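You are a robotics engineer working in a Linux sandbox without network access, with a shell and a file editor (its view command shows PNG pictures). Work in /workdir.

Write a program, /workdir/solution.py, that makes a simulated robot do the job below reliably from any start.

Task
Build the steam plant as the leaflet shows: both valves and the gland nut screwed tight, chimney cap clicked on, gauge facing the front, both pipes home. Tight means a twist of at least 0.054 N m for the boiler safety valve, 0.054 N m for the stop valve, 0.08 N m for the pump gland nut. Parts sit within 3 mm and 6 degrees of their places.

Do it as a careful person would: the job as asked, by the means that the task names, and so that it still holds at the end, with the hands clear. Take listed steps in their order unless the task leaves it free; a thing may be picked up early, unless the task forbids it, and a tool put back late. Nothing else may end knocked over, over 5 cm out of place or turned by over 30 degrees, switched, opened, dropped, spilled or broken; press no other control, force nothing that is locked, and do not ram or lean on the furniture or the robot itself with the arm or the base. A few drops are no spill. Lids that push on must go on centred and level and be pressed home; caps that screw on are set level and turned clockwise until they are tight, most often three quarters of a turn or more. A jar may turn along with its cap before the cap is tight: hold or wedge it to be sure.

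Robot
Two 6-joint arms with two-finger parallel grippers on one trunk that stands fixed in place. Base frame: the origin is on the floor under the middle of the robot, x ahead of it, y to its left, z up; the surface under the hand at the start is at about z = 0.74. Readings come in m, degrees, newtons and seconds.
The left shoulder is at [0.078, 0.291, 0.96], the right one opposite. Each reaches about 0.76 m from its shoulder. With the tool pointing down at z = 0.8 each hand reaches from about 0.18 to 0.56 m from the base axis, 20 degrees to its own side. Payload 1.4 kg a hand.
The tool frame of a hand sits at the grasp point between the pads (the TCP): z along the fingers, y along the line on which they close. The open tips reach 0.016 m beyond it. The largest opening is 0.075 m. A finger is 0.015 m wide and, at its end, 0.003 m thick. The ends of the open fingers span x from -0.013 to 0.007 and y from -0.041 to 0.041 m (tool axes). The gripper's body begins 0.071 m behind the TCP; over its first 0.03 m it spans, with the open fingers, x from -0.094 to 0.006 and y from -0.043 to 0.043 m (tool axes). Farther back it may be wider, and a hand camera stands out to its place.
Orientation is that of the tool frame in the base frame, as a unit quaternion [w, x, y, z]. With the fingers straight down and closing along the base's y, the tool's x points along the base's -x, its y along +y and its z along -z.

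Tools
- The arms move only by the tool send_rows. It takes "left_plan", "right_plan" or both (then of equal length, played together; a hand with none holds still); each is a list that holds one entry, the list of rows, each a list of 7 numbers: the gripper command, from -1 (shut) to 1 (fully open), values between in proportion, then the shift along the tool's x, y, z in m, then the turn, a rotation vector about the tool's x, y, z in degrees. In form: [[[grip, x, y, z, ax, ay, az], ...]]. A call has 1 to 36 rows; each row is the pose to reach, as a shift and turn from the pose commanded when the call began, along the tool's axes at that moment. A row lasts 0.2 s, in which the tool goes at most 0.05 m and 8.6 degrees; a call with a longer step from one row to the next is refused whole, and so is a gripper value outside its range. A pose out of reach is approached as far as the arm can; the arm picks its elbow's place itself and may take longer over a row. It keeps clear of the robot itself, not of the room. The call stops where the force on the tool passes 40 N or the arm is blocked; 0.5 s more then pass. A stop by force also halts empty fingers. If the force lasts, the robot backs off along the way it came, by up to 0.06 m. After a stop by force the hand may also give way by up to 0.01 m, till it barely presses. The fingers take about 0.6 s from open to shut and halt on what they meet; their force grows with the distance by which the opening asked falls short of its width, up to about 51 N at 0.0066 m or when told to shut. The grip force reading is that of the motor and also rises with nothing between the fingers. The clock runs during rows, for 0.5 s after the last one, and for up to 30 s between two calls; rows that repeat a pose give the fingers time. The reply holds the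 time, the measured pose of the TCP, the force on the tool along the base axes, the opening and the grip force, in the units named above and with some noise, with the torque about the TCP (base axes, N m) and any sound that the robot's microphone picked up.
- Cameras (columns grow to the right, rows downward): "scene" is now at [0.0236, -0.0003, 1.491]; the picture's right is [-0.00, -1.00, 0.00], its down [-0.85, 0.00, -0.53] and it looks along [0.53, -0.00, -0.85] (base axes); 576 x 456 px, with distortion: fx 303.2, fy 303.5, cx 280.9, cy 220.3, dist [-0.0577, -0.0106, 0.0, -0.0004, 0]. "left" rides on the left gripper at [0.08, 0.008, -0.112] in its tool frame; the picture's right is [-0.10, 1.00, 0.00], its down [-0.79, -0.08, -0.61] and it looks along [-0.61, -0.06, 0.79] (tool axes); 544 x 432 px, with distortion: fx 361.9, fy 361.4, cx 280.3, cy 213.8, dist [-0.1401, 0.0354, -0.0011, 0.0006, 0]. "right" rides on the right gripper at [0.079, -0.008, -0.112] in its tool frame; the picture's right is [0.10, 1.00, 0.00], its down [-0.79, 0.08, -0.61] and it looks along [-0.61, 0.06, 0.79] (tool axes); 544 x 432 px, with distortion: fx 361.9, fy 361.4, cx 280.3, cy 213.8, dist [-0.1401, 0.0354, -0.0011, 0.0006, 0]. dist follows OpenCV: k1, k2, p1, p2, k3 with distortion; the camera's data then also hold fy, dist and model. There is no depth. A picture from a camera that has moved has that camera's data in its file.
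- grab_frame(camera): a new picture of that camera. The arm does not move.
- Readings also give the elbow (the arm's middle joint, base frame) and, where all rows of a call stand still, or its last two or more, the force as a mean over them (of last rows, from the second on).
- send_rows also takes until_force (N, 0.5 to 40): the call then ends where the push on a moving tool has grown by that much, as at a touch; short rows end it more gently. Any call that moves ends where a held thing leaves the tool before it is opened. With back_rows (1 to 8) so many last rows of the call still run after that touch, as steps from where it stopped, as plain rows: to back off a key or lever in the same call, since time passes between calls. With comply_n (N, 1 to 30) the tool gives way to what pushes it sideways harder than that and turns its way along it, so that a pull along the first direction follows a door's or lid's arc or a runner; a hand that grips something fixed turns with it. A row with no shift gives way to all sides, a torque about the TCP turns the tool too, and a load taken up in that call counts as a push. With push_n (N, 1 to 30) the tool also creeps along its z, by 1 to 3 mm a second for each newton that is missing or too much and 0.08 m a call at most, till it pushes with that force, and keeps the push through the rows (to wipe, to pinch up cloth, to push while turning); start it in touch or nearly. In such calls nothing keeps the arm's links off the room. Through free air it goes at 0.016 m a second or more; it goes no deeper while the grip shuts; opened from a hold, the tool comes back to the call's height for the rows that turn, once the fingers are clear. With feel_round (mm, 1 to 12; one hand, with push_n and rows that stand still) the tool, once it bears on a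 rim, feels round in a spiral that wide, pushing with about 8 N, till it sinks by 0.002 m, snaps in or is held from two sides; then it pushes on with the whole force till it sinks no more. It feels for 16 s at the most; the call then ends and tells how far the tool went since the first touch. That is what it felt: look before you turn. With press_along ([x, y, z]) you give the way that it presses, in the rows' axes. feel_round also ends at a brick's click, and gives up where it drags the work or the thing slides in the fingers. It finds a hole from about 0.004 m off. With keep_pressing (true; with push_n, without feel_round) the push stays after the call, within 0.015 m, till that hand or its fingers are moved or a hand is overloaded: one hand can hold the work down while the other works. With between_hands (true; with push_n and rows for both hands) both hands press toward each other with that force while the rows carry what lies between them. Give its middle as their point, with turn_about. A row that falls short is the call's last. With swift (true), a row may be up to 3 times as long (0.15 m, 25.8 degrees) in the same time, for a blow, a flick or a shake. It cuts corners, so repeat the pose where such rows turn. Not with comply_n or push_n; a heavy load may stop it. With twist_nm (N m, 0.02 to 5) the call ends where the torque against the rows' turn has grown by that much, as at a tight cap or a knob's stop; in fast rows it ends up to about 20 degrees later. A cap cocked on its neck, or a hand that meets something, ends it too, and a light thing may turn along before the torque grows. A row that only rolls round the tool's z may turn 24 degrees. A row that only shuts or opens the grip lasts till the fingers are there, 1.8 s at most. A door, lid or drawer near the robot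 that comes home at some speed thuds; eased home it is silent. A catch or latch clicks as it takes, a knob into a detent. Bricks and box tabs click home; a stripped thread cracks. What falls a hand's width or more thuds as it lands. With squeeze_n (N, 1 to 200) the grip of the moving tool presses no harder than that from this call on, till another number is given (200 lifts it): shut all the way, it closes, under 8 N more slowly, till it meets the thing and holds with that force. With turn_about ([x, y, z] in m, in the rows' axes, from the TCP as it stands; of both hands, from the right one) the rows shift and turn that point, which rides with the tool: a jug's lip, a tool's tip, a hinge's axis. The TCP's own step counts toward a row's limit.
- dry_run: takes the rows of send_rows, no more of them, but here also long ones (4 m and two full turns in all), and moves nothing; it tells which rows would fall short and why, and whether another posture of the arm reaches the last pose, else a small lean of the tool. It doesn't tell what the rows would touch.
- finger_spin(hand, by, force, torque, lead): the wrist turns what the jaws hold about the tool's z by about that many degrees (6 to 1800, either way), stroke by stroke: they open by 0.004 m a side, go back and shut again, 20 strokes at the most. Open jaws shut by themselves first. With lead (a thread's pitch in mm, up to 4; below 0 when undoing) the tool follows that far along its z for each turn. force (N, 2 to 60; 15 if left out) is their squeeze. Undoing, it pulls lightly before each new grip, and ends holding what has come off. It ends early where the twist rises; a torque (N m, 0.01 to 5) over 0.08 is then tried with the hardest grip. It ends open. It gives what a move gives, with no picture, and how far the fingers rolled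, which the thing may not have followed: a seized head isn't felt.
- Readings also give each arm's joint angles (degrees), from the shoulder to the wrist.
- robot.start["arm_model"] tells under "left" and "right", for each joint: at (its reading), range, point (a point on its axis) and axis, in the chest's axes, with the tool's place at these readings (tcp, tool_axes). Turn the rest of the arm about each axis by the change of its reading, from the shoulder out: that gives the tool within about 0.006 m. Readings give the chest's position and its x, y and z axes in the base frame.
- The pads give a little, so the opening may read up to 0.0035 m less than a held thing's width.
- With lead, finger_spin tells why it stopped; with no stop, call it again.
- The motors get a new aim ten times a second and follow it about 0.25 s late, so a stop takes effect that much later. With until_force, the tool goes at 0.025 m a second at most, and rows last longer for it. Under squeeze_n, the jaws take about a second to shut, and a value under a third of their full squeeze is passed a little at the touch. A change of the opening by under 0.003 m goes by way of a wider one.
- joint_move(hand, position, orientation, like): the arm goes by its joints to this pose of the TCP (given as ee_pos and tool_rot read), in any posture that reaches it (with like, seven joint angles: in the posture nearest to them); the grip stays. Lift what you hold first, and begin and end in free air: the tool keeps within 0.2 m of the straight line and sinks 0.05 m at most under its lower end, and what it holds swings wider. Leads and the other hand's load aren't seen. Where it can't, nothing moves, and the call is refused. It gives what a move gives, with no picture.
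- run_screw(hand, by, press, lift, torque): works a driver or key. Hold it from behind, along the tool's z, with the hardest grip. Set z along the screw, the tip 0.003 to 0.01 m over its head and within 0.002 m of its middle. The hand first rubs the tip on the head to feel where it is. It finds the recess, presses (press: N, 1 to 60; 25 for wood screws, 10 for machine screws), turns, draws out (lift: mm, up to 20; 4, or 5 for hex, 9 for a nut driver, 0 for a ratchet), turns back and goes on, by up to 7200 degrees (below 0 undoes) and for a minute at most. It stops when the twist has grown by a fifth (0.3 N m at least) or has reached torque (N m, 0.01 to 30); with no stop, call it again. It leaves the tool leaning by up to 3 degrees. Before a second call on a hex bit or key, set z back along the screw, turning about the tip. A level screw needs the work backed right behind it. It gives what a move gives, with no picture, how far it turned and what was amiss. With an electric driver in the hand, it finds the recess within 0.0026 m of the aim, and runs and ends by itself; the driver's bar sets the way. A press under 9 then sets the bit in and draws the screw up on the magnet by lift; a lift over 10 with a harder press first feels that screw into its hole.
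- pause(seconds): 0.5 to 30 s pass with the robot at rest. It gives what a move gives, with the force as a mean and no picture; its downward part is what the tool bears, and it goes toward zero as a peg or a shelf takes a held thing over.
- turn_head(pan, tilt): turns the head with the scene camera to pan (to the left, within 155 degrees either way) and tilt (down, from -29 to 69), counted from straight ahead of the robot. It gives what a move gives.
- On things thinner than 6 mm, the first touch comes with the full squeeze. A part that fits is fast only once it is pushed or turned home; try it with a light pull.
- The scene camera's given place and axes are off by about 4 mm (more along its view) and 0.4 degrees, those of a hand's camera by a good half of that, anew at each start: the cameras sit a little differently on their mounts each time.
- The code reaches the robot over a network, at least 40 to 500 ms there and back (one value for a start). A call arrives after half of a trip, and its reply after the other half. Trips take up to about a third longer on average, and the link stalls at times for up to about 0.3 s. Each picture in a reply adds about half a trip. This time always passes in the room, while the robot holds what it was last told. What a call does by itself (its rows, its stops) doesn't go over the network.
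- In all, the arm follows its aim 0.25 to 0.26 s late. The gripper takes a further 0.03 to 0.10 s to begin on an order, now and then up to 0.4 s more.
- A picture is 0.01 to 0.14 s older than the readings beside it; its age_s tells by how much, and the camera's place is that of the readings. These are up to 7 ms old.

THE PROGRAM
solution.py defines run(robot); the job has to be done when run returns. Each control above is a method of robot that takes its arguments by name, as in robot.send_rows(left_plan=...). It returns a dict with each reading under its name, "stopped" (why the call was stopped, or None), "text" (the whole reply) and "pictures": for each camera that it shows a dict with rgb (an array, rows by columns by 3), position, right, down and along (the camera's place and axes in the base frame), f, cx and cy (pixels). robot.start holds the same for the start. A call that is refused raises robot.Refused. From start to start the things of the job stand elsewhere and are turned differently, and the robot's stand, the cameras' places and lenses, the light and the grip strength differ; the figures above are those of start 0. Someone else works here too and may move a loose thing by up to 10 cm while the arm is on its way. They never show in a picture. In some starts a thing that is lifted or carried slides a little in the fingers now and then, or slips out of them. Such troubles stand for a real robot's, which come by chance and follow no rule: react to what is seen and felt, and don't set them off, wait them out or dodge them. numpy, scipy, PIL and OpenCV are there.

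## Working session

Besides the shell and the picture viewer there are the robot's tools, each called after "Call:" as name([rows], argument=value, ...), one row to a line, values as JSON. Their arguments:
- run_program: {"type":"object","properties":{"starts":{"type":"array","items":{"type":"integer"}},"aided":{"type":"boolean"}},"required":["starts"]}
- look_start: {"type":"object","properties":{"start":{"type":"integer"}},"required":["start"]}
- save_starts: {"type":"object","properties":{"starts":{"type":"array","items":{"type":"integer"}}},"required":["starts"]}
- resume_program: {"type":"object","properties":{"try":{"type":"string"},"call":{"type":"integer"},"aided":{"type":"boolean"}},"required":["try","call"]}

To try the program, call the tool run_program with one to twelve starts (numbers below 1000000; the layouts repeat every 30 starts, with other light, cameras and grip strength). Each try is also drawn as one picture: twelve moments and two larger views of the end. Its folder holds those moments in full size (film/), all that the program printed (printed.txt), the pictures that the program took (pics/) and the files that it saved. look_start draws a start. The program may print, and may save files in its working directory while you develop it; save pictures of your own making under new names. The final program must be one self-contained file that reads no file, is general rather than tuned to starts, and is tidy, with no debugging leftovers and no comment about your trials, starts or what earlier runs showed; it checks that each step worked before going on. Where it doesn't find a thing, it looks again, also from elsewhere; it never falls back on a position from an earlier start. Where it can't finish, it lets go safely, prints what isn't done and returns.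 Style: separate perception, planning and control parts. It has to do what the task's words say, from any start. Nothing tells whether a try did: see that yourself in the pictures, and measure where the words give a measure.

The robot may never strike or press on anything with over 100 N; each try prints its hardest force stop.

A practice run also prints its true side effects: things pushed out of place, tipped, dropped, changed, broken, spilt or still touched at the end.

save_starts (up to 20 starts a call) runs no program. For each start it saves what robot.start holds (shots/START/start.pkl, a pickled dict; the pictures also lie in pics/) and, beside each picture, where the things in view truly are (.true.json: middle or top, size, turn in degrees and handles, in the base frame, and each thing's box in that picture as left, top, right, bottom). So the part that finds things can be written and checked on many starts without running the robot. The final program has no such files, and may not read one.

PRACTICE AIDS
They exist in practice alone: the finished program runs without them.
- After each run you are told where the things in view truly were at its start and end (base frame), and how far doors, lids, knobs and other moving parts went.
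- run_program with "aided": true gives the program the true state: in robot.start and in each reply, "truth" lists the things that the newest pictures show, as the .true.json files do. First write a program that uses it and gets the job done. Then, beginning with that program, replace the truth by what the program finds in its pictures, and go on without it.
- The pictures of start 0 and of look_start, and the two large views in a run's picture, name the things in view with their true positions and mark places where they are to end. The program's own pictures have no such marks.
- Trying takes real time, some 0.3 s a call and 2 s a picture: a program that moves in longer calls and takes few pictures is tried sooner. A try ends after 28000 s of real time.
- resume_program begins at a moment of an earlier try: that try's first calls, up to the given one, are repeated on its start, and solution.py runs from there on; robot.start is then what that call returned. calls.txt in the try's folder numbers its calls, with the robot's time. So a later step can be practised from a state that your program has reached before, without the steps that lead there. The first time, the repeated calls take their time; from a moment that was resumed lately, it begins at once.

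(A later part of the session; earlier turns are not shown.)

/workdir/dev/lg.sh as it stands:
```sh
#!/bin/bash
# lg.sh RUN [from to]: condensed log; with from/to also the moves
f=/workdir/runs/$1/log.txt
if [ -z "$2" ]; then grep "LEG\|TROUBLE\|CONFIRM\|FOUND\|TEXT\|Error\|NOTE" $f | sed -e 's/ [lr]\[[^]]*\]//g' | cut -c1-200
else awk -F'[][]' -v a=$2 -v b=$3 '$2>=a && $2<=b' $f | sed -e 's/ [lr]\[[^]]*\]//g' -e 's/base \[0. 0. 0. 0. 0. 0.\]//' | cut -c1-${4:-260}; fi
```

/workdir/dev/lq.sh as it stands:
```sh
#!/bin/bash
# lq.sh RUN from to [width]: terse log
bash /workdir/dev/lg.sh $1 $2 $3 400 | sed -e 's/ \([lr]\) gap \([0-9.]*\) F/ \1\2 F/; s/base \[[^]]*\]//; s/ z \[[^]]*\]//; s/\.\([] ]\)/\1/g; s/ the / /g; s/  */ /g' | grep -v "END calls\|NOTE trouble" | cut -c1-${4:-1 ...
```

```bash
cd /workdir && cat src/40_hand.py
```

```text
# =============================================================================
# Control: one arm
# =============================================================================

ROW_SHIFT, ROW_TURN, MOST_ROWS = 45 * MM, 8 * DEG, 36
STIFFNESS = np.array([80.0, 80, 80, 10, 10, 10])
FRICTION = np.array([0.17, 0.45, 0.3, 0.23, 0.23, 0.23]) * DEG
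NIMBLENESS = np.array([0.1, 0.01, 0.5, 1, 1, 0])
THINNEST = 3.4 * MM
POSE_SCATTER = np.diag(np.r_[np.full(3, 0.6 * MM), np.full(3, 0.15 * DEG)] ** 2)


class Trouble(Exception):
    """A step did not go as planned."""


class Blocked(Trouble):
    """An arm did not get where it was sent."""


class Lost(Trouble):
    """A part is not where it was thought to be."""


class Dropped(Lost):
    """A part has fallen from the jaws."""


class Unseen(Trouble):
    """The pictures do not show how a part lies in the jaws."""


def differ(one, other, distance, angle):
    twist = twist_between(one, other)
    return np.linalg.norm(twist[:3]) > distance or np.linalg.norm(twist[3:]) > angle


def straight(start, goal, step=5 * MM):
    """Poses along a straight line, without the first."""
    twist = twist_between(start, goal)
    count = int(max(np.linalg.norm(twist[:3]) / step, np.linalg.norm(twist[3:]) / (4 * DEG))) + 1
    return np.array([start @ twist_to_pose(twist * (i + 1) / count) for i in range(count)])


class Hand:
    """Moves one arm and keeps track of its aim, its true pose and its load."""

    def __init__(self, rig, side):
        self.rig, self.side = rig, side
        self.model = ArmModel(side, rig.robot.start)
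        self.optics = rig.robot.start["pictures"][side]
        self.frame = Frame(np.eye(4))
        self.correction = np.eye(4)
        self.load, self.load_width = None, 0.0
        self.asked, self.astray = WIDEST, False
        self.read(rig.robot.start)
        self.aim, self.lead, self.lead_samples = self.angles, np.zeros(6), 0

    def read(self, reply):
        self.angles, self.readings = self.model.read_angles(reply), reply[self.side + "_joint angles"]
        self.opening, self.twist = reply[self.side + "_finger_gap"], reply[self.side + "_torque"][2]
        self.frame.local = self.correction @ self.model.tool(self.angles)

    @property
    def pose(self):
        return self.frame.local

    def solve(self, poses):
        return self.model.solve(inverse(self.correction) @ poses)

    def anchor(self, view):
        """Takes the tool's pose from a picture that its camera has just taken."""
        self.frame.local = view.tool.world
        self.correction = self.pose @ inverse(self.model.tool(self.angles))

    def bodies(self):
        return arm_bodies(self.model, self.angles, self.opening)

    def send(self, aims, opening=None, **options):
        """Plays motor angles as rows, with further rows between those that lie too far apart."""
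        self.asked = self.asked if opening is None else float(np.clip(opening, 0, WIDEST))
        aims = np.vstack([self.aim, aims])
        counts = np.int32(self.row_shares(aims) / 1.05) + 1
        aims = np.vstack([np.linspace(a, b, count + 1)[1:] for a, b, count in zip(aims, aims[1:], counts)])
        for first in range(0, len(aims), MOST_ROWS):
            batch = aims[first:first + MOST_ROWS]
            origin = forward(self.model.base, self.aim)[0]
            rows = [[2 * self.asked / WIDEST - 1,
                     *(twist_between(origin, tool) / [1, 1, 1, DEG, DEG, DEG]).tolist()]
                    for tool in forward(self.model.base, batch)[0]]
            reply = self.rig.call("send_rows", **{self.side + "_plan": [rows]}, **options)
            self.aim = batch[-1]
            stop = reply["stopped"] or "leant on" in reply["text"] and "it leant on something"
            self.rig.has_knocked |= bool(stop)
            if stop or "out of reach" in reply["text"]:
                self.reset_aim()
            self.check_hold("left the tool" in reply["text"])
            if stop or abs(self.aim - batch[-1]).max() > 3 * DEG:
                raise Blocked(f"the {self.side} arm fell short: {stop or 'out of reach'}")

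    def check_hold(self, has_left=False):
        if self.is_laden and (has_left or self.is_empty):
            body, self.load, self.lead = self.load, None, np.zeros(6)
            body.local, body.parent = body.world, None
            raise Dropped(f"the {body.name} has left the jaws")

    def lags(self, distance, angle):
        return differ(*self.model.tool(np.array([self.aim - self.lead, self.angles])), distance, angle)

    def reset_aim(self):
        """Aims the arm at where it is: rows count from the last aim, which a stop leaves unknown."""
        self.aim, self.astray = self.angles, True
        tool = forward(self.model.base, self.aim)[0]
        with contextlib.suppress(Trouble):
            self.rig.call("joint_move", hand=self.side, position=tool[:3, 3].tolist(), like=self.readings,
                          orientation=np.roll(Rotation.from_matrix(tool[:3, :3]).as_quat(), 1).tolist())
            self.astray = False

    def row_shares(self, path):
        """What share of the longest row each step of a path takes."""
        tools = forward(self.model.base, path)[0]
        shifts = np.linalg.norm(np.diff(tools[:, :3, 3], axis=0), axis=1)
        turns = np.arccos(np.clip(((tools[1:, :3, :3] * tools[:-1, :3, :3]).sum((1, 2)) - 1) / 2, -1, 1))
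        return np.maximum(shifts / ROW_SHIFT, turns / ROW_TURN)

    def paced(self, path, pace):
        """Rows along a path of motor angles, eased in and out, at a share of the top speed."""
        fine = fine_path(np.vstack([self.aim, path]), 2 * DEG)
        cost = np.r_[0, np.cumsum(self.row_shares(fine) + 1e-9)] / pace
        speeds = np.ones(int(cost[-1] + 2))
        speeds[[0, -1]] = 0.5
        marks = np.cumsum(speeds) * cost[-1] / speeds.sum()
        return np.transpose([np.interp(marks, cost, joint) for joint in fine.T])

    def follow(self, path, pace, opening=None):
        """Goes along motor angles through free air, aiming ahead by what load and friction hold back."""
        path = np.vstack([self.angles, path])
        drag = FRICTION * np.tanh((path[-1] - path[max(len(path) - 5, 0)]) / (0.3 * DEG))
        aims = np.clip(path[1:] + self.lead + drag, self.model.low - [0, 0, 6 * DEG, 0, 0, 0], self.model.high - DEG)
        self.send(self.paced(aims, pace), opening)
        if not self.is_laden and self.lags(5.5 * MM, 2 * DEG):
            self.send([self.aim] * 2)
        if self.lags(*np.array([7 * MM, 3 * DEG]) * (5 if self.load else 1)):
            self.reset_aim()
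        elif self.is_laden:
            self.lead_samples = min(self.lead_samples + 1, 4)
            self.lead = self.lead + (self.aim - self.angles - drag - self.lead) / self.lead_samples

    def travel(self, path, pace=1.0, opening=None):
        if self.astray:
            self.reset_aim()
        self.correction, self.lead_samples = np.eye(4), 0
        self.follow(path, pace, opening)

    def reaches(self, goal):
        return self.model.leeway(self.solve(goal)) > -DEG

    def head_for(self, goal, pace=0.4):
        """Goes straight toward a pose, as far as the arm can."""
        path = self.solve(straight(self.pose, goal))
        leeways = self.model.leeway(path)
        self.follow(path[np.cumsum(leeways < min(leeways[0], 0) - 6 * DEG) == 0], pace)

    def move(self, goal, pace=0.4):
        if not self.reaches(goal):
            raise Trouble(f"the {self.side} arm does not reach")
        self.head_for(goal, pace)

    def settle(self, goal, within, point=(0, 0, 0), tries=4):
        """Nudges the joints of least friction till a point that rides with the tool is near its goal.

        Returns how far off it stays."""
        gain, last = 1.0, np.zeros(3)
        for attempt in range(tries + 1):
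            miss = carry(goal, point) - carry(self.pose, point)
            if np.linalg.norm(miss * [1, 1, 0.7]) < within or attempt == tries:
                return np.linalg.norm(miss)
            gain, last = gain * (0.7 if miss @ last < 0 else 1), miss
            levers = self.levers(point)
            step = NIMBLENESS * (levers @ np.linalg.solve(levers.T * NIMBLENESS @ levers + 1e-4 * np.eye(3), miss))
            strain = (self.aim - self.angles - self.lead).clip(-FRICTION, FRICTION)
            slack = (np.sign(step) * FRICTION - strain) * np.tanh(abs(step) / (0.1 * DEG))
            self.send([self.aim + gain * (step.clip(-1.5 * DEG, 1.5 * DEG) + 0.8 * slack)] * 2)

    def bear(self, poses, forces, point, in_line=0.0):
        """Goes through poses, one a row, with a point of the tool bearing down.

        The share in_line of the force comes from aiming straight lower, so that a part sinks without drift."""
        levers = self.levers(point) @ -UP
        give = levers @ (levers / STIFFNESS)
        lowered = np.array([shift(z=-in_line * give * force) @ tool for tool, force in zip(poses, forces)])
        self.send(self.solve(lowered) + self.lead + (1 - in_line) * np.outer(forces, levers / STIFFNESS))

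    def relax(self):
        """Takes all force off the tool."""
        self.lead, self.lead_samples = np.zeros(6), 0
        self.send(self.paced([self.angles], 0.5))

    def grip(self, opening, squeeze=200):
        self.send([self.aim], opening, squeeze_n=squeeze)

    @property
    def is_empty(self):
        return self.opening < THINNEST

    @property
    def is_laden(self):
        return self.load is not None and self.asked == 0

    def holds(self, width):
        return not self.is_empty and -5 * MM < self.opening - width < 2.5 * MM

    def levers(self, point):
        """How a point that rides with the tool moves as each joint turns."""
        tool, places, axes = forward(self.model.base, self.angles)
        return cross(axes, carry(tool, point) - places[:-1])

    def look(self):
        """A picture from the hand's camera, placed by the readings."""
        picture = self.rig.call("grab_frame", camera=self.side)["pictures"][self.side]
        return self.view_of(picture)

    def view_of(self, picture):
        place, jacobian, spread = self.model.expect(lambda error: self.model.camera(self.angles, error))
        view = View(picture, place).loosen(np.linalg.inv(spread + POSE_SCATTER))
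        view.learn = lambda *outcome: self.model.learn(jacobian, *outcome)
        view.tool = Frame(inverse(self.model.camera_mount()), view)
        view.screens = gripper_bodies(view.tool, self.opening) + self.rig.other(self).bodies()
        return view

    def find_mount(self):
        """Measures how the camera sits on the gripper, from the outline of the open fingers."""
        tool = Frame(np.eye(4))
        mount, jacobian, before = self.model.expect(self.model.camera_mount)
        view = View(self.optics, mount, tool).loosen(np.linalg.inv(before))
        bodies = gripper_bodies(tool, self.opening)
        pairs = [(view, body) for body in bodies if body.name == "finger"]
        _, (after,) = fit(pairs, [view], bodies, (8, 5, 3, 2, 1, 0.7))
        self.model.learn(jacobian, before, twist_between(mount, view.local), after)


class Rig:
    """The link to the robot."""

    def __init__(self, robot):
        self.robot = robot
        self.hands = [Hand(self, side) for side in ("left", "right")]
        self.clicks, self.has_knocked = 0, False

    def other(self, hand):
        return self.hands[hand is self.hands[0]]

    def call(self, name, **arguments):
        try:
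            reply = getattr(self.robot, name)(**arguments)
        except self.robot.Refused as refusal:
            raise Trouble(f"{name} was refused: {refusal}") from refusal
        if "left_ee_pos" in reply:
            self.clicks += any(sound in reply["text"].partition("heard:")[2] for sound in ("snap", "click"))
            for hand in self.hands:
                hand.read(reply)
        return reply

    def overview(self, pan, tilt):
        """A picture from the head camera."""
        self.call("turn_head", pan=pan, tilt=tilt)
        picture = self.call("grab_frame", camera="scene")["pictures"]["scene"]
        view = View(picture, camera_pose(picture)).loosen(information(5 * MM, 0.5 * DEG))
        view.screens = [body for hand in self.hands for body in hand.bodies()]
        return view
```

```bash
cd /workdir && bash dev/lq.sh 030_start128 495 530 220; cat dev/harness.py
```

```text
[495] 10 l53.0 F[3 -2 2] off[0.5 0.6 -1] rot[-0.1 0 -0.1] 
[496] 2 l53.0 F[-0 1 -4] off[-0.6 0.2 0.4] rot[-0.2 0 -0.1] 
[498] measure pump q 0.69 in hand [0.1 0 -0.1] [-0 -0.3 0] [0.88, 0.88] l53.0 F[-0 1 -4] off[-0.3 0.3 0.1] rot[-0.2 -0.2 -0.1] TRUE [0.519, 0.159, 0.794] yaw -90.0 tilt 0
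[499] 2 l53.0 F[2 -1 0] off[0.8 -0.2 -0.7] rot[-0.3 -0.4 -0.1] 
[500] 1 l65.0 F[2 -0 -0] tcp-part[-0.7 -0.1 -0.7] 
[501] 3 l65.0 F[-3 0 -2] tcp-part[0.2 -0.2 34] 
[502] 2 l65.0 F[-6 1 -2] tcp-part[26.2 -7 70] 
[503] 2 l65.0 F[-8 2 -2] tcp-part[25.4 -6.9 63.5] 
[503] NOTE reset follow [-0 1 -1 7 0 0] 
[506] CONFIRM pump False q 0.65 base q [0.05, 0.86] [-2.2 -7.1 1 0.6 -0.3 -0.1] TRUE [0.519, 0.159, 0.793] yaw -90.0 tilt 0 UNREGISTERED
[507] 5 l75.0 F[5 -0 -1] tcp-part[-44.4 7.2 1.9] 
[508] 2 l75.0 F[4 -1 -0] tcp-part[-37.2 5 12.9] 
[510] 7 r75.0 F[-3 -1 1] UNREGISTERED
[511] CONFIRM pump False q 0.40 base q [0.05, 0.86, 0.12, 0.82] [-2.1 -7.3 0.6 0.6 -0.3 -0.1] TRUE [0.519, 0.159, 0.793] yaw -90.0 tilt 0
[511] TROUBLE pump is not on its seat TRUE [0.519, 0.159, 0.793] yaw -90.0 tilt 0 
[512] 11 r75.0 F[-1 -1 -2] 
[513] 2 r75.0 F[0 -0 -1] 
[515] 8 r75.0 F[-1 -1 2]
[516] 2 r75.0 F[0 0 1] 
[518] 24 r75.0 F[-0 0 -1]
[519] 8 l75.0 F[-5 2 -1] tcp-part[-43.8 17.9 75] 
[521] 11 l75.0 F[-1 1 1] tcp-part[-43.1 2.3 -8.8]
[523] 20 l75.0 F[-2 -3 -3] tcp-part[-301.4 338.5 209.8]
[526] 18 l75.0 F[-2 1 0] tcp-part[-43.2 11.9 15.9] 
[528] 19 r75.0 F[0 -0 1]
[529] CONFIRM pump True q 0.71 base q [0.92, 0.91] [0.3 0.2 0.1 0.1 0.2 -0.6] TRUE [0.519, 0.159, 0.793] yaw -90.0 tilt 0
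[529] FOUND pump [515.44 163.28 793.2] q 0.86 TRUE [0.519, 0.159, 0.793] yaw -90.0 tilt 0 
[530] 13 l75.0 F[-2 -0 1] tcp-part[-50.1 108.5 69.1] 
"""dev harness: logging, checkpoints, annotated crops"""
import re,os,sys,time,pickle,glob,traceback
os.environ['OPENBLAS_NUM_THREADS']='1'
from viz import *
import S
TN={v.replace('_',' ').replace('nut','gland nut'):k for k,v in NAMES.items()}
class Dev:
    def __init__(s,robot,n=0):
        s._r=robot; s.start=robot.start; s.Refused=robot.Refused; s.n=n; s.truth={}; s.f=open('log.txt','w'); s.T=None; s.ims=[]; s.t0=time.time(); s.sim=0; s.wait=0; s.pics=0
        os.makedirs('m',exist_ok=True); s._up(robot.start); G['dev']=s
    def _up(s,r):
        for t in r.get('truth',[]): s.truth[t['name']]=t
    def log(s,*a): print(re.sub(' +',' ',' '.join(map(str,(f'[{s.n}]',*a,G.pop('looks',''))))).replace('[ ','[').replace(' ]',']'),file=s.f,flush=True)
    def __getattr__(s,name):
        if name.startswith('_'): raise AttributeError(name)
        def f(**k):
            t=time.time(); r=getattr(s._r,name)(**k); s.wait+=time.time()-t; s._up(r); s.n+=1; s.sim=r.get('t',s.sim); s.pics+=name=='grab_frame'
            if name!='grab_frame':
                extra=[l for l in r['text'].split('\n') if not l.startswith(('stops so far','t:','left_','right_','chest','head pan','left joints','right joints'))]
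                if extra: s.log('TEXT',extra)
            return r
        return f
    def stats(s): return f'calls {s.n} pics {s.pics} sim {s.sim:.0f}s real {time.time()-s.t0:.0f}s waiting {s.wait:.0f}s cpu {time.process_time():.0f}s'
    def checkpoint(s,B,**k):
        r,v=B.rig.robot,B.watcher.sights; B.rig.robot=None; B.watcher.sights={}; pickle.dump((B,k),open(f'm/ck{s.n}.pkl','wb')); B.rig.robot=r; B.watcher.sights=v
    def flush(s,tag):
        if s.ims: cv2.imwrite(f'm/{tag}.jpg',sheet(s.ims,min(6,len(s.ims)))); s.ims=[]
G={}
def resume(robot,folder,n):
    B,k=pickle.load(open(f'/workdir/runs/{folder}/m/ck{n}.pkl','rb')); B.rig.robot=Dev(robot,n); G.update(k); G['scene']=B.scene; return B
def log(*a): G['dev'].log(*a)
def crop_view(v,body,extra=(),label='',size=260):
    sc=G['scene']; outs=[Outline(v,b,sc.bodies(),spacing=3) for b in (body,*extra)]
    G['dev'].ims.append(draw(v,outs,body.middle,body.shape.radius*1.2+.012,size,label=f"{G['dev'].n} {label}"))
def wrap_method(cls,name,after=None,before=None):
    old=getattr(cls,name)
    def f(self,*a,**k):
        if before: before(self,*a,**k)
        try: r=old(self,*a,**k)
        except Trouble as e:
            log('TROUBLE in',name,e); raise
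        if after: after(self,r,*a,**k)
        return r
    setattr(cls,name,f)
_read=Hand.read
def read(h,reply):
    h.force=np.array(reply.get(h.side+'_mean force',reply[h.side+'_contact_force'])); h.torque=np.array(reply[h.side+'_torque']); _read(h,reply)
Hand.read=read
def state(h):
    T=G.get('T'); o=f'{h.side[0]} gap {h.opening*1e3:.1f} F{h.force.round(0)} '
    if T is not None and T.hand is h:
        if h.load:
            g=T.target; w=h.load.world
            o+=f' off{((w-g)[:3,3]*1e3).round(1)} rot{(rotation_vector(w[:3,:3]@g[:3,:3].T)/DEG).round(1)}'
        else: o+=f' tcp-part{((h.pose-T.respin(T.body.world,h.pose@inverse(T.leg.pick))@T.leg.pick)[:3,3]*1e3).round(1)}'
    return o
wrap_method(Hand,'send',lambda h,r,aims,*a,**k: log(len(aims),state(h)))
wrap_method(Hand,'reset_aim',before=lambda h: log('NOTE reset',sys._getframe(2).f_code.co_name,((h.aim-h.lead-h.angles)/DEG).round(0)))
def _t(T,r,*a,**k):
    G['T']=T; G['scene']=T.scene; z=(T.station.place@T.leg.put)[:3,2]; y=(T.body.world@T.leg.pick)[:3,2]
    log('=== LEG',T.kind.name,T.hand.side,'final' if T.station.final else T.station.place[:3,3],f'pick {np.arccos(-y[2])/DEG:.0f}@{heading(y)/DEG:.0f} put {np.arccos(-z[2])/DEG:.0f}@{heading(z)/DEG:.0f} width {T.leg.width*1e3:.0f}')
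wrap_method(Transfer,'__init__',_t)
_look=Watcher.look
def look(self,hand,*a):
    G['scene']=self.scene; p=hand.pose.copy(); v=_look(self,hand,*a); G.setdefault('views',[]).append(v); del G['views'][:-4]
    G['looks']=G.get('looks','')+(f" {hand.side[0]}{((hand.pose-p)[:3,3]*1e3).round(1)}" if abs(hand.pose-p).max()>0 else ' UNREGISTERED'); return v
Watcher.look=look
_sight=Watcher.sight
def sight(self,hand,body,*a,**k):
    p=body.middle
    try: return _sight(self,hand,body,*a,**k)
    finally: log('sight',body.name,f'q {body.quality:.2f} moved',((body.middle-p)*1e3).round(1)); crop_view(G['views'][-1],body,label=f'sight {body.quality:.2f}')
Watcher.sight=sight
_measure=Watcher.measure
def measure(self,hand,observer,base=None,*a,**k):
    b=hand.load; p=b.local.copy(); pb=base.world.copy() if base else None; vs=_measure(self,hand,observer,base,*a,**k); d=b.local@inverse(p)
    log('measure',b.name,f'q {b.quality:.2f} in hand',(d[:3,3]*1e3).round(1),(rotation_vector(d[:3,:3])/DEG).round(1),'base',(twist_between(pb,base.world)*np.repeat([1e3,1/DEG],3)).round(1) if base else '',[round(Outline(v,base,self.scene.bodies()).support(),2) for v in vs] if base else '',state(hand),truth(b.name))
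    for v in vs: crop_view(v,b,[base] if base else [],f'{b.quality:.2f}')
    return vs
Watcher.measure=measure
_fih=Watcher.find_in_hand
def find_in_hand(self,body,views,slack):
    p=body.local.copy(); _fih(self,body,views,slack); q=edge_support(Outline(v,body,self.scene.bodies()) for v in views)
    if (q<.6 or abs(p-body.local)[:3,3].max()>.004) and G.setdefault('nd',0)<12:
        G['nd']+=1; keep=[v.learn for v in views]
        for v in views: v.learn=None; v.forget()
        pickle.dump((self.scene,body,views,slack,p),open(f"m/hand{G['dev'].n}.pkl",'wb'))
        for v,l in zip(views,keep): v.learn=l
Watcher.find_in_hand=find_in_hand
def truth(name):
    t=G['dev'].truth.get(TN[name]); return t and f"TRUE {t['centre']} yaw {t['yaw']} tilt {t.get('tilt')} z {t['foot_top_z']}"
START=int(os.getcwd().split('start')[-1]) if '_start' in os.getcwd() else None
_seated=Watcher.shows_seated
def shows_seated(self,kind,views):
    r=_seated(self,kind,views); b=self.scene.parts[kind.name]; base=self.scene.base_of(kind)
    log('CONFIRM',kind.name,r,f'q {b.quality:.2f} base q',[round(Outline(v,base,self.scene.bodies()).support(),2) for v in views],(twist_between(self.scene.seat_like(kind,b.world),b.world)*np.repeat([1e3,1/DEG],3)).round(1),truth(kind.name))
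    for v in views: crop_view(v,b,[],f'confirm {b.quality:.2f}')
    return r
Watcher.shows_seated=shows_seated
_run=Transfer.run
def t_run(T):
    if G.get('B'): G['dev'].checkpoint(G['B'],T=T)
    try: _run(T)
    except Trouble as e: log('TROUBLE',e,truth(T.kind.name)); raise
    finally: G['dev'].flush(f"{G['dev'].n}_{T.kind.name.replace(' ','_')}"); log('END',G['dev'].stats())
Transfer.run=t_run
def _stroke(T,r,length,gap,force):
    h=T.hand; log(f'stroke {length/DEG:.0f} gap {gap*1e3:.2f} torque',h.torque,'lag',((h.aim-h.lead-h.angles)/DEG).round(2))
wrap_method(Transfer,'stroke',_stroke)
_send=Hand.send
def send(h,aims,*a,**k):
    q,aim=h.angles,h.aim
    try: return _send(h,aims,*a,**k)
    finally: G.setdefault('raw',[]).append((G['dev'].n,h.side,sys._getframe(1).f_code.co_name,bool(h.load),q,aim,h.lead.copy(),h.aim,h.angles,h.force,h.torque))
Hand.send=send
wrap_method(Watcher,'find_again',lambda W,r,k: log('FOUND',k.name,W.scene.parts[k.name].middle*1e3,f'q {W.scene.parts[k.name].quality:.2f}',truth(k.name)))
def guarded(f):
    def run(robot):
        try: f(robot)
        except Exception: log(traceback.format_exc()); print(traceback.format_exc()[-600:])
        G['dev'].flush('last'); print(G['dev'].stats())
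    return run

S.print=lambda *a: log('NOTE',*a)
def full(robot):
    D=Dev(robot); B=None
    try:
        B=Builder(Rig(D)); G['scene']=B.scene; G['B']=B
        with tolerated(): B.build()
        missing=B.finish()
    except Exception: log(traceback.format_exc()); print(traceback.format_exc()[-400:]); missing='CRASH'
    D.flush('last'); D.checkpoint(B); pickle.dump(G.get('raw'),open('raw.pkl','wb')); log('NOTE failed',missing,D.stats()); print('failed',missing,D.stats())
wrap_method(Watcher,'review',lambda W,r,*a: log('NOTE review',[n for n in G['B'].fitted if not W.scene.is_seated(KINDS[n])]))
wrap_method(Hand,'grip',before=lambda h,o,*a: sys._getframe(2).f_code.co_name=='drive' and log('NOTE late jaws'))
def _stock(W,r):
    if W.surveys==1: pickle.dump((W.scene,[h.model for h in W.rig.hands]),open(f'/tmp/scene{START%30}.pkl','wb'))
    log('NOTE found',{n:round(b.quality,2) for n,b in W.scene.parts.items() if b.quality<.75 and not b.parent},'missing',[n for n in KINDS if n not in W.scene.parts])
wrap_method(Watcher,'take_stock',_stock)
# fault injection (practice only): {start: {part: share of the carry}} in /workdir/dev/inject.txt
TODO=eval(open('/workdir/dev/inject.txt').read()).get(START,{})
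_travel=Hand.travel
def travel(h,path,pace=1.,opening=None):
    if h.load and h.load.name in TODO and len(path)>6:
        _travel(h,path[:max(2,int(len(path)*TODO.pop(h.load.name)))],pace); log('NOTE INJECT',h.load.name,h.pose[:3,3]); h.send([h.aim],h.opening+.014); h.send([h.aim]*4,0)
    _travel(h,path,pace,opening)
Hand.travel=travel
```

```bash
cd /workdir && cat src/30_arm.py src/26_scene.py
```

```text
# =============================================================================
# Planning: the model of an arm
# =============================================================================

JOINT_AXES = (2, 1, 1, 1, 0, 2)
LINKS = np.array([(20, 0, 0), (0, 0, 264), (245, 0, 60), (0, 0, -74), (0, 0, 0),
                  (-44, 0, -166.3)]) * MM
FLIP = np.diag([-1.0, 1.0, -1.0])
UPPER_ARM, FOREARM = np.linalg.norm(LINKS[1]), np.linalg.norm(LINKS[2])
FOREARM_SLANT = np.arctan2(LINKS[2, 0], LINKS[2, 2])
MASSES = (0, 1.47, 1.0, 0, 0.85, 0.9)
MASS_SHARES = (0, 0.5, 0.5, 0, 0, 0.4)
COMPLIANCE = np.array([0, 0.04, 0.02, 0.34, 1.33, 0]) * DEG
LEAST_ELBOW_BEND = 16 * DEG

# The errors of an arm: its stand (6), its joints' zeros (6) and its camera's mount (6).
STAND, ZEROS, MOUNT = slice(0, 6), slice(6, 12), slice(12, 18)
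ERROR_MEAN = np.r_[0, 0, 0, 0, -0.95 * DEG, 0, np.zeros(6), 0, 0, 0, -0.3 * DEG, 0, 0]
ERROR_SPREAD = np.r_[np.array([9, 6, 5]) * MM, np.array([0.3, 0.5, 0.4]) * DEG,
                     np.array([0.4, 0.4, 0.6, 2.3, 2.3, 2.6]) * DEG,
                     np.full(3, 2.5 * MM), np.full(3, 0.25 * DEG)]


def axis_rotations(axis, angles):
    out = np.zeros(np.shape(angles) + (3, 3))
    i, j = (axis + 1) % 3, (axis + 2) % 3
    out[..., axis, axis] = 1
    out[..., i, i] = out[..., j, j] = np.cos(angles)
    out[..., j, i] = np.sin(angles)
    out[..., i, j] = -out[..., j, i]
    return out


def forward(base, angles):
    """The tool's poses, the joints' places (the TCP last) and their axes, for joint angles."""
    angles = np.asarray(angles)
    rot = np.broadcast_to(base[:3, :3], angles.shape[:-1] + (3, 3))
    places, axes = [np.broadcast_to(base[:3, 3], angles.shape[:-1] + (3,))], []
    for joint, (axis, link) in enumerate(zip(JOINT_AXES, LINKS)):
        axes.append(rot[..., axis])
        rot = rot @ axis_rotations(axis, angles[..., joint])
        places.append(places[-1] + rot @ link)
    tool = np.zeros(angles.shape[:-1] + (4, 4))
    tool[..., :3, :3], tool[..., :3, 3], tool[..., 3, 3] = rot @ FLIP, places[-1], 1
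    return tool, np.stack(places, -2), np.stack(axes, -2)


def backward(base, tools):
    """The elbow-up joint angles for tool poses; beyond reach the elbow is straight."""
    local = inverse(base) @ tools
    rot = local[..., :3, :3] @ FLIP
    wrist = local[..., :3, 3] - rot @ LINKS[5]
    yaw = np.arctan2(wrist[..., 1], wrist[..., 0])
    rot = axis_rotations(2, -yaw) @ rot
    lean = np.arctan2(rot[..., 0, 2], rot[..., 2, 2])
    out = np.hypot(wrist[..., 0], wrist[..., 1]) - LINKS[3, 2] * np.sin(lean) - LINKS[0, 0]
    up = wrist[..., 2] - LINKS[3, 2] * np.cos(lean)
    bend = np.arccos(np.clip((out ** 2 + up ** 2 - UPPER_ARM ** 2 - FOREARM ** 2)
                             / (2 * UPPER_ARM * FOREARM), -1, 1))
    shoulder = np.arctan2(out, up) - np.arctan2(FOREARM * np.sin(bend),
                                                UPPER_ARM + FOREARM * np.cos(bend))
    elbow = bend - FOREARM_SLANT
    return np.stack([yaw, shoulder, elbow, lean - shoulder - elbow,
                     -np.arcsin(np.clip(rot[..., 1, 2], -1, 1)),
                     np.arctan2(rot[..., 1, 0], rot[..., 1, 1])], -1)


def sag(angles):
    """How far the weight of the arm bends each joint past its motor."""
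    _, places, axes = forward(np.eye(4), angles)
    centres = places[..., :-1, :] + np.diff(places, axis=-2) * np.array(MASS_SHARES)[:, None]
    weights = 9.81 * np.array(MASSES)[:, None]
    moment = np.cumsum((centres * weights)[..., ::-1, :], -2)[..., ::-1, :]
    lever = moment - places[..., :-1, :] * np.cumsum(weights[::-1], 0)[::-1]
    return COMPLIANCE * dot(cross(lever, -UP), axes)


def quaternion_pose(position, quaternion):
    return pose(Rotation.from_quat(np.roll(quaternion, -1)).as_matrix(), position)


def camera_pose(picture):
    axes = np.array([picture["right"], picture["down"], picture["along"]]).T
    return pose(Rotation.from_matrix(axes).as_matrix(), picture["position"])


class ArmModel:
    """An arm as its motors read it, and the estimate of how the true arm differs from that."""

    def __init__(self, side, start):
        self.side = side
        model = start["arm_model"][side]
        chest = camera_pose(dict(zip(("right", "down", "along"), start["chest axes"]),
                                 position=start["chest position"]))
        self.base = chest @ shift(*model["point"][0][:2], model["point"][1][2])
        ends = [self.angles(readings) for readings in np.transpose(model["range"])]
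        self.low, self.high = np.minimum(*ends), np.maximum(*ends)
        self.low[2] = LEAST_ELBOW_BEND - FOREARM_SLANT
        self.mount = inverse(self.read_pose(start)) @ camera_pose(start["pictures"][side])
        self.error, self.covariance = ERROR_MEAN.copy(), np.diag(ERROR_SPREAD ** 2)

    def angles(self, readings):
        sign = 1 if self.side == "left" else -1
        return ((np.delete(readings, 2) - [0, 0, 90, 90, 90, 0]) * [-sign, 1, 1, 1, sign, sign]) * DEG

    def read_pose(self, reply):
        return quaternion_pose(reply[self.side + "_ee_pos"], reply[self.side + "_tool_rot"])

    def read_angles(self, reply):
        """The joint angles, refined by the more finely rounded tool position."""
        angles = self.angles(reply[self.side + "_joint angles"])
        tool, places, axes = forward(self.base, angles)
        lever = cross(axes, places[-1] - places[:-1]).T
        miss = reply[self.side + "_ee_pos"] - tool[:3, 3]
        return angles + lever.T @ np.linalg.solve(lever @ lever.T + 0.005 * np.eye(3), miss)

    def chain(self, angles, error=None):
        error = self.error if error is None else error
        return forward(self.base @ twist_to_pose(error[STAND]), angles + error[ZEROS] + sag(angles))

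    def tool(self, angles):
        """The true pose of the tool at these motor angles."""
        return self.chain(angles)[0]

    def solve(self, tools, exact=True):
        """The motor angles that truly bring the tool to these poses."""
        angles = backward(self.base @ twist_to_pose(self.error[STAND]), tools)
        return angles - self.error[ZEROS] - (sag(angles) if exact else 0)

    def leeway(self, angles):
        """The distance to the nearest joint limit; below zero a pose is out of reach."""
        low = self.low - self.error[ZEROS] * [0, 0, 1, 0, 0, 0]
        return np.minimum(angles - low, self.high - angles).min(-1)

    def elbow_leeway(self, angles):
        return angles[..., 2] - self.low[2] + self.error[ZEROS][2]

    def camera_mount(self, error=None):
        return self.mount @ twist_to_pose((self.error if error is None else error)[MOUNT])

    def camera(self, angles, error=None):
        return self.chain(angles, error)[0] @ self.camera_mount(error)

    def expect(self, predict):
        """A pose that depends on the errors, its derivative by them and its covariance."""
        centre, step = predict(self.error), 1e-5
        jacobian = np.transpose([twist_between(centre, predict(self.error + step * one)) / step
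                                 for one in np.eye(len(self.error))])
        return centre, jacobian, jacobian @ self.covariance @ jacobian.T

    def learn(self, jacobian, spread, correction, remaining):
        """Takes in a pose that a fit moved by correction, from covariance spread to remaining."""
        gain = self.covariance @ jacobian.T @ np.linalg.inv(spread)
        self.error = self.error + gain @ correction
        self.covariance = self.covariance - gain @ (spread - remaining) @ gain.T

# =============================================================================
# Perception: the scene
# =============================================================================

TABLE_HEIGHT = 0.74
BOARD_TOP = TABLE_HEIGHT + 9 * MM
LIFT = 15 * MM
BOILER_TOP, BOILER_TOP_RADIUS = 87.3 * MM, 27 * MM
BOARD, BEDPLATE, LEAFLET = board_shape(), bedplate_shape(), leaflet_shape()
HOLDER, CUP = holder_shape(), cup_shape()
BEDPLATE_ON_BOARD = shift(0.3 * MM, 35.5 * MM, 9 * MM)
LEAFLET_BY_BOARD = shift(y=0.23)
HOLDERS_ON_BOARD = {"gauge": [(-64.6, -99.6)], "wide pipe": [(-8.7, -99.8), (39.4, -99.8)],
                    "narrow pipe": [(93.4, -99.8), (127.5, -99.8)], "safety valve": [(-200, -30.5)],
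                    "ram": [(190.5, 115.3)]}


def find_bedplate(view):
    """The pose of the red patch that is most like the bedplate in size."""
    red, green, blue = np.moveaxis(np.float32(view.image), 2, 0)
    mask = np.uint8((red > 1.9 * green) & (red > 1.6 * blue) & (red > 30))
    mask = cv2.morphologyEx(mask, cv2.MORPH_OPEN, np.ones((3, 3)))
    size, level = (BEDPLATE.high - BEDPLATE.low)[:2], BOARD_TOP + 7 * MM
    best, least = None, 0.08
    for contour in cv2.findContours(mask, cv2.RETR_EXTERNAL, cv2.CHAIN_APPROX_NONE)[0]:
        corners = np.float32(view.on_level(contour[:, 0], level)[:, :2])
        centre, sides, angle = cv2.minAreaRect(corners)
        miss = abs(np.sort(sides)[::-1] - size).sum()
        if miss < least:
            yaw = (angle * DEG + (np.pi / 2 if sides[0] < sides[1] else 0)) % np.pi - np.pi
            best, least = pose(rotation(UP * yaw), (*centre, BOARD_TOP)), miss
    return best


class Scene:
    """The board with what is fixed to it, the leaflet, and the parts as last seen."""

    def __init__(self, bedplate_pose):
        self.board = Body("board", BOARD, bedplate_pose @ inverse(BEDPLATE_ON_BOARD))
        self.bedplate = Body("bedplate", BEDPLATE, BEDPLATE_ON_BOARD, self.board)
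        self.leaflet = Body("leaflet", LEAFLET, LEAFLET_BY_BOARD, self.board)
        self.holders = [Body("holder", CUP if name == "ram" else HOLDER,
                             shift(x * MM, y * MM, 9 * MM), self.board)
                        for name, places in HOLDERS_ON_BOARD.items() for x, y in places]
        self.table = None
        self.parts, self.seated, self.fastened = {}, [], set()

    @classmethod
    def from_overview(cls, view):
        place = find_bedplate(view)
        if place is None:
            return None
        scene = cls(place)
        scene.board.loosen(information([0.02, 0.02, 1e-5], [1e-5, 1e-5, 5 * DEG]))
        pairs = [(view, scene.board), (view, scene.bedplate)]
        outlines, _ = fit(pairs, [view, scene.board])
        if outlines[pairs[1]].support() < 0.4:
            return None
        scene.find_leaflet(view)
        scene.find_table(view)
        return scene

    def find_leaflet(self, view):
        """Slides the leaflet's outline over the picture, at a few headings, and fits the best."""
        trials = []
        for yaw in np.arange(-12, 13, 3) * DEG:
            self.leaflet.local = LEAFLET_BY_BOARD @ turn(UP, yaw)
            outline = Outline(view, self.leaflet)
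            score = outline.slide(50, 2)
            foot = self.leaflet.world[:3, 3]
            step = view.on_level(view.project(foot) + best_shift(score), TABLE_HEIGHT)[0] - foot
            trials.append((score.max(), inverse(self.board.world) @ shift(*step) @ self.leaflet.world))
        self.leaflet.local = max(trials, key=lambda trial: trial[0])[1]
        self.leaflet.loosen(information([0.02, 0.02, 1e-5], [1e-5, 1e-5, 3 * DEG]))
        fit([(view, self.leaflet)], [self.leaflet], spreads=(3, 2, 1))
        view.forget()

    def find_table(self, view):
        """The outline of the wooden top around the board."""
        wood = likelihood(tones(view.image) - self.mat_tone(view), *TONES[TABLE]) > 30
        wood = cv2.morphologyEx(np.uint8(wood), cv2.MORPH_OPEN, np.ones((5, 5)))
        places = [carry(self.board.world, BOARD.hull * 1.2)]
        for contour in cv2.findContours(wood, cv2.RETR_EXTERNAL, cv2.CHAIN_APPROX_SIMPLE)[0]:
            rim = view.on_level(contour[:, 0], TABLE_HEIGHT)
            if self.inset(rim, self.board).max() > -0.05:
                places.append(rim)
        self.table = ConvexHull(np.vstack(places)[:, :2]).equations

    def off_table(self, places):
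        """How far beyond the table's rim the places lie."""
        return (places[..., :2] @ self.table[:, :2].T + self.table[:, 2]).max(-1)

    def table_pixels(self, view):
        """The mask of pixels that have the table behind them."""
        pixels = np.stack(np.meshgrid(*(np.arange(4, size, 8) for size in view.size)), -1)
        mask = self.off_table(view.on_level(pixels.reshape(-1, 2), TABLE_HEIGHT)) < 0
        return cv2.resize(np.uint8(mask.reshape(pixels.shape[:2])), tuple(view.size))

    def mat_tone(self, view):
        """The board's colour in a picture, by which the other colours are judged."""
        spots = carry(self.board.world, BOARD.skin[BOARD.skin_normal[:, 2] > 0.9])
        spots = spots[view.sees(spots, [self.bedplate])]
        if len(spots) < 15:
            return tones(USUAL_MAT)
        return tones(np.median(view.sample(view.project(spots)[None])[0], 0))

    def ground(self, places, ramp=1e-4):
        """The height of the table, the board or the bedplate under places."""
        height = np.full(places.shape[:-1], TABLE_HEIGHT)
        for body, thickness in (self.board, 9 * MM), (self.bedplate, 8 * MM):
            height += thickness * np.clip(0.5 + self.inset(places, body) / ramp, 0, 1)
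        return height

    def in_holder(self, name):
        """The pose of a part that stands in the holder made for it."""
        middle = np.mean(HOLDERS_ON_BOARD[name], 0) * MM
        return self.board.world @ shift(*middle, 12 * MM)

    def base_of(self, kind):
        return self.bedplate if kind.base == "bedplate" else self.parts[kind.base]

    def seat_of(self, kind):
        return self.base_of(kind).world @ kind.seat_pose

    def seat_like(self, kind, place):
        """Of the poses that put a part on its seat, the one nearest to a place."""
        seat = self.seat_of(kind)
        if kind.symmetry == ROUND:
            return spun_like(seat, place)
        return max((seat @ twin for twin in kind.twins), key=lambda twin: twin[:3, 0] @ place[:3, 0])

    def near_seat(self, body):
        kind = KINDS[body.name]
        if kind.base in KINDS and not self.is_seated(KINDS[kind.base]):
            return False
        offset = (body.world - self.seat_of(kind))[:3, 3]
        return np.hypot(*offset[:2]) < 10 * MM and offset[2] > -5 * MM

    def is_captive(self, body):
        """Whether a part may have caught on its thread or catch, and must not be lifted."""
        kind = KINDS[body.name]
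        return (kind.is_fastener and body.parent is None and self.near_seat(body) and body.world[2, 2] > 0.99
                and (body.world - self.seat_of(kind))[2, 3] < (kind.entry - 1.5) * MM)

    def is_fast(self, kind):
        return not kind.is_fastener or kind.name in self.fastened

    def is_seated(self, kind):
        return self.parts.get(kind.name) in self.seated

    def is_pinned(self, kind):
        """Whether a later part holds this one down."""
        return self.parts.get(PINNED_BY.get(kind.name)) in self.seated

    def note(self, body):
        """Notes where a part has been found; the parts that sit on it go along."""
        self.parts[body.name] = body
        for rider in self.seated:
            if rider.parent.name == body.name:
                rider.parent = body

    def attach(self, kind):
        """Notes that a part is on its seat."""
        body = self.parts[kind.name]
        body.parent, body.local = self.base_of(kind), kind.seat_pose
        self.seated.append(body)

    def detach(self, body):
        """Notes that a part stands where it is by itself."""
        body.local, body.parent = body.world, None
        if body in self.seated:
            self.seated.remove(body)

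    def foreseen(self, kind):
        """The scene as it will be when a part's turn comes."""
        scene = copy.copy(self)
        scene.parts, scene.seated = {name: copy.copy(body) for name, body in self.parts.items()}, []
        for earlier in itertools.takewhile(lambda other: other is not kind, KINDS.values()):
            scene.parts[earlier.name] = Body(earlier.name, earlier.shape, np.eye(4))
            scene.attach(earlier)
        return scene

    def holder_of(self, shape, place):
        """The holder that a part stands in, if any."""
        points = carry(place, shape.hull)
        foot = points[points[:, 2].argmin()]
        return next((holder for holder in self.holders
                     if place[2, 2] > 0.8 and np.linalg.norm((foot - holder.middle)[:2]) < 7 * MM), None)

    def ledges(self):
        """The middles and radii of the flat tops that a part may fall onto."""
        ledges = [(carry(holder.world, UP * holder.shape.high[2]), holder.shape.high[0] - MM)
                  for holder in self.holders]
        if self.is_seated(KINDS["boiler"]):
            ledges.append((carry(self.parts["boiler"].world, UP * BOILER_TOP), BOILER_TOP_RADIUS))
        return ledges

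    def rises(self, shape, place):
        """By how much a part must rise to rest in its holder, or else on the ground and on each ledge under it."""
        points = carry(place, shape.skin if place[2, 2] < 0.999 else shape.hull)
        if self.holder_of(shape, place):
            return np.array([BOARD_TOP + 3 * MM - points[:, 2].min()])
        rises = [(self.ground(points) - points[:, 2]).max()]
        for middle, radius in self.ledges():
            if np.linalg.norm((carry(place, shape.middle) - middle)[:2]) < shape.radius + radius:
                skin = carry(place, shape.skin) - middle
                over = skin[np.hypot(*skin[:, :2].T) < radius, 2]
                rises += [max(-over.min(), rises[0])] if len(over) else []
        return np.array(rises)

    def is_perched(self, shape, place):
        return abs(self.rises(shape, place)).argmin() > 0

    def lift_for(self, body):
        """How far a part must rise to come free of where it rests."""
        if self.near_seat(body):
            return LIFT + KINDS[body.name].rim
        holder = self.holder_of(body.shape, body.world)
        return LIFT + (holder.shape.high[2] if holder else 0)

    def set_down(self, shape, place):
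        """A pose raised or lowered to the nearest height at which the part rests."""
        return shift(z=min(self.rises(shape, place), key=abs)) @ place

    def imbalance(self, shape, place):
        """How far a part's centre lies beside what it rests on, or would if it leant a little."""
        if self.holder_of(shape, place) or self.is_perched(shape, place):
            return 0.0
        points = carry(place, shape.skin)
        heights, places = points[:, 2] - self.ground(points), np.float32(points[:, :2] / MM)
        lowest = heights.argmin()
        resting = (heights - heights[lowest]) / MM < 1.5 + 0.08 * np.linalg.norm(places - places[lowest], axis=1)
        return max(-cv2.pointPolygonTest(cv2.convexHull(places[resting]), places.mean(0).tolist(), True), 0) * MM

    @staticmethod
    def inset(places, body):
        """How far inside a plate's rim the places lie."""
        local = (places[..., :2] - body.world[:2, 3]) @ body.world[:2, :2]
        return (body.shape.high[:2] - abs(local)).min(-1)

    @property
    def fixtures(self):
        return [self.board, self.bedplate] + self.holders

    def bodies(self, without=()):
        return [body for body in self.fixtures + list(self.parts.values()) if body not in without]

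    def landmarks(self, view):
        return [(view, body) for body in self.fixtures + self.seated
                if self.board in body.chain() and view.may_show(body)]

    def register(self, view, loose=None):
        """Finds the camera's true pose from the landmarks, or a loose part. Returns whether they bear it out."""
        pairs, others = self.landmarks(view) + [(view, loose)] * bool(loose), self.bodies()
        before = np.linalg.inv(view.info)
        doubt = view.focal[0] * np.sqrt(np.diag(before)[[3, 4]].max() + np.diag(before)[:2].max() / 0.1)
        if doubt > 3:
            self.aim_roughly(view, pairs, int(min(4 * doubt, MAP_MARGIN)))
        spreads = (6, 4, 2, 1, 0.7) if doubt > 3 else (2.5, 1, 0.7)
        outlines, (after,) = fit(pairs, [view], others, spreads)
        counts = np.array([len(outline) for outline in outlines.values()])
        correction = twist_between(view.prior, view.local)
        view.is_placed = bool(counts.sum() > 60 and correction @ view.info @ correction < 45
                              and np.average([o.support() for o in outlines.values()], weights=counts) > 0.4)
        if view.is_placed and not loose:
            view.learn(before, correction, after)
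        if view.is_placed:
            view.loosen(np.linalg.inv(after))
        else:
            view.local = view.prior.copy()
        return view.is_placed

    def aim_roughly(self, view, pairs, reach):
        """Turns the camera by the shift of the picture that best lays the edges onto it."""
        outlines = [Outline(*pair, self.bodies(), spacing=3) for pair in pairs]
        scores = [outline.slide(reach, 3) for outline in outlines if len(outline)]
        if scores:
            right, down = best_shift(sum(scores)) / view.focal
            view.local = view.local @ pose(rotation([down, -right, 0]))
        view.forget()
```

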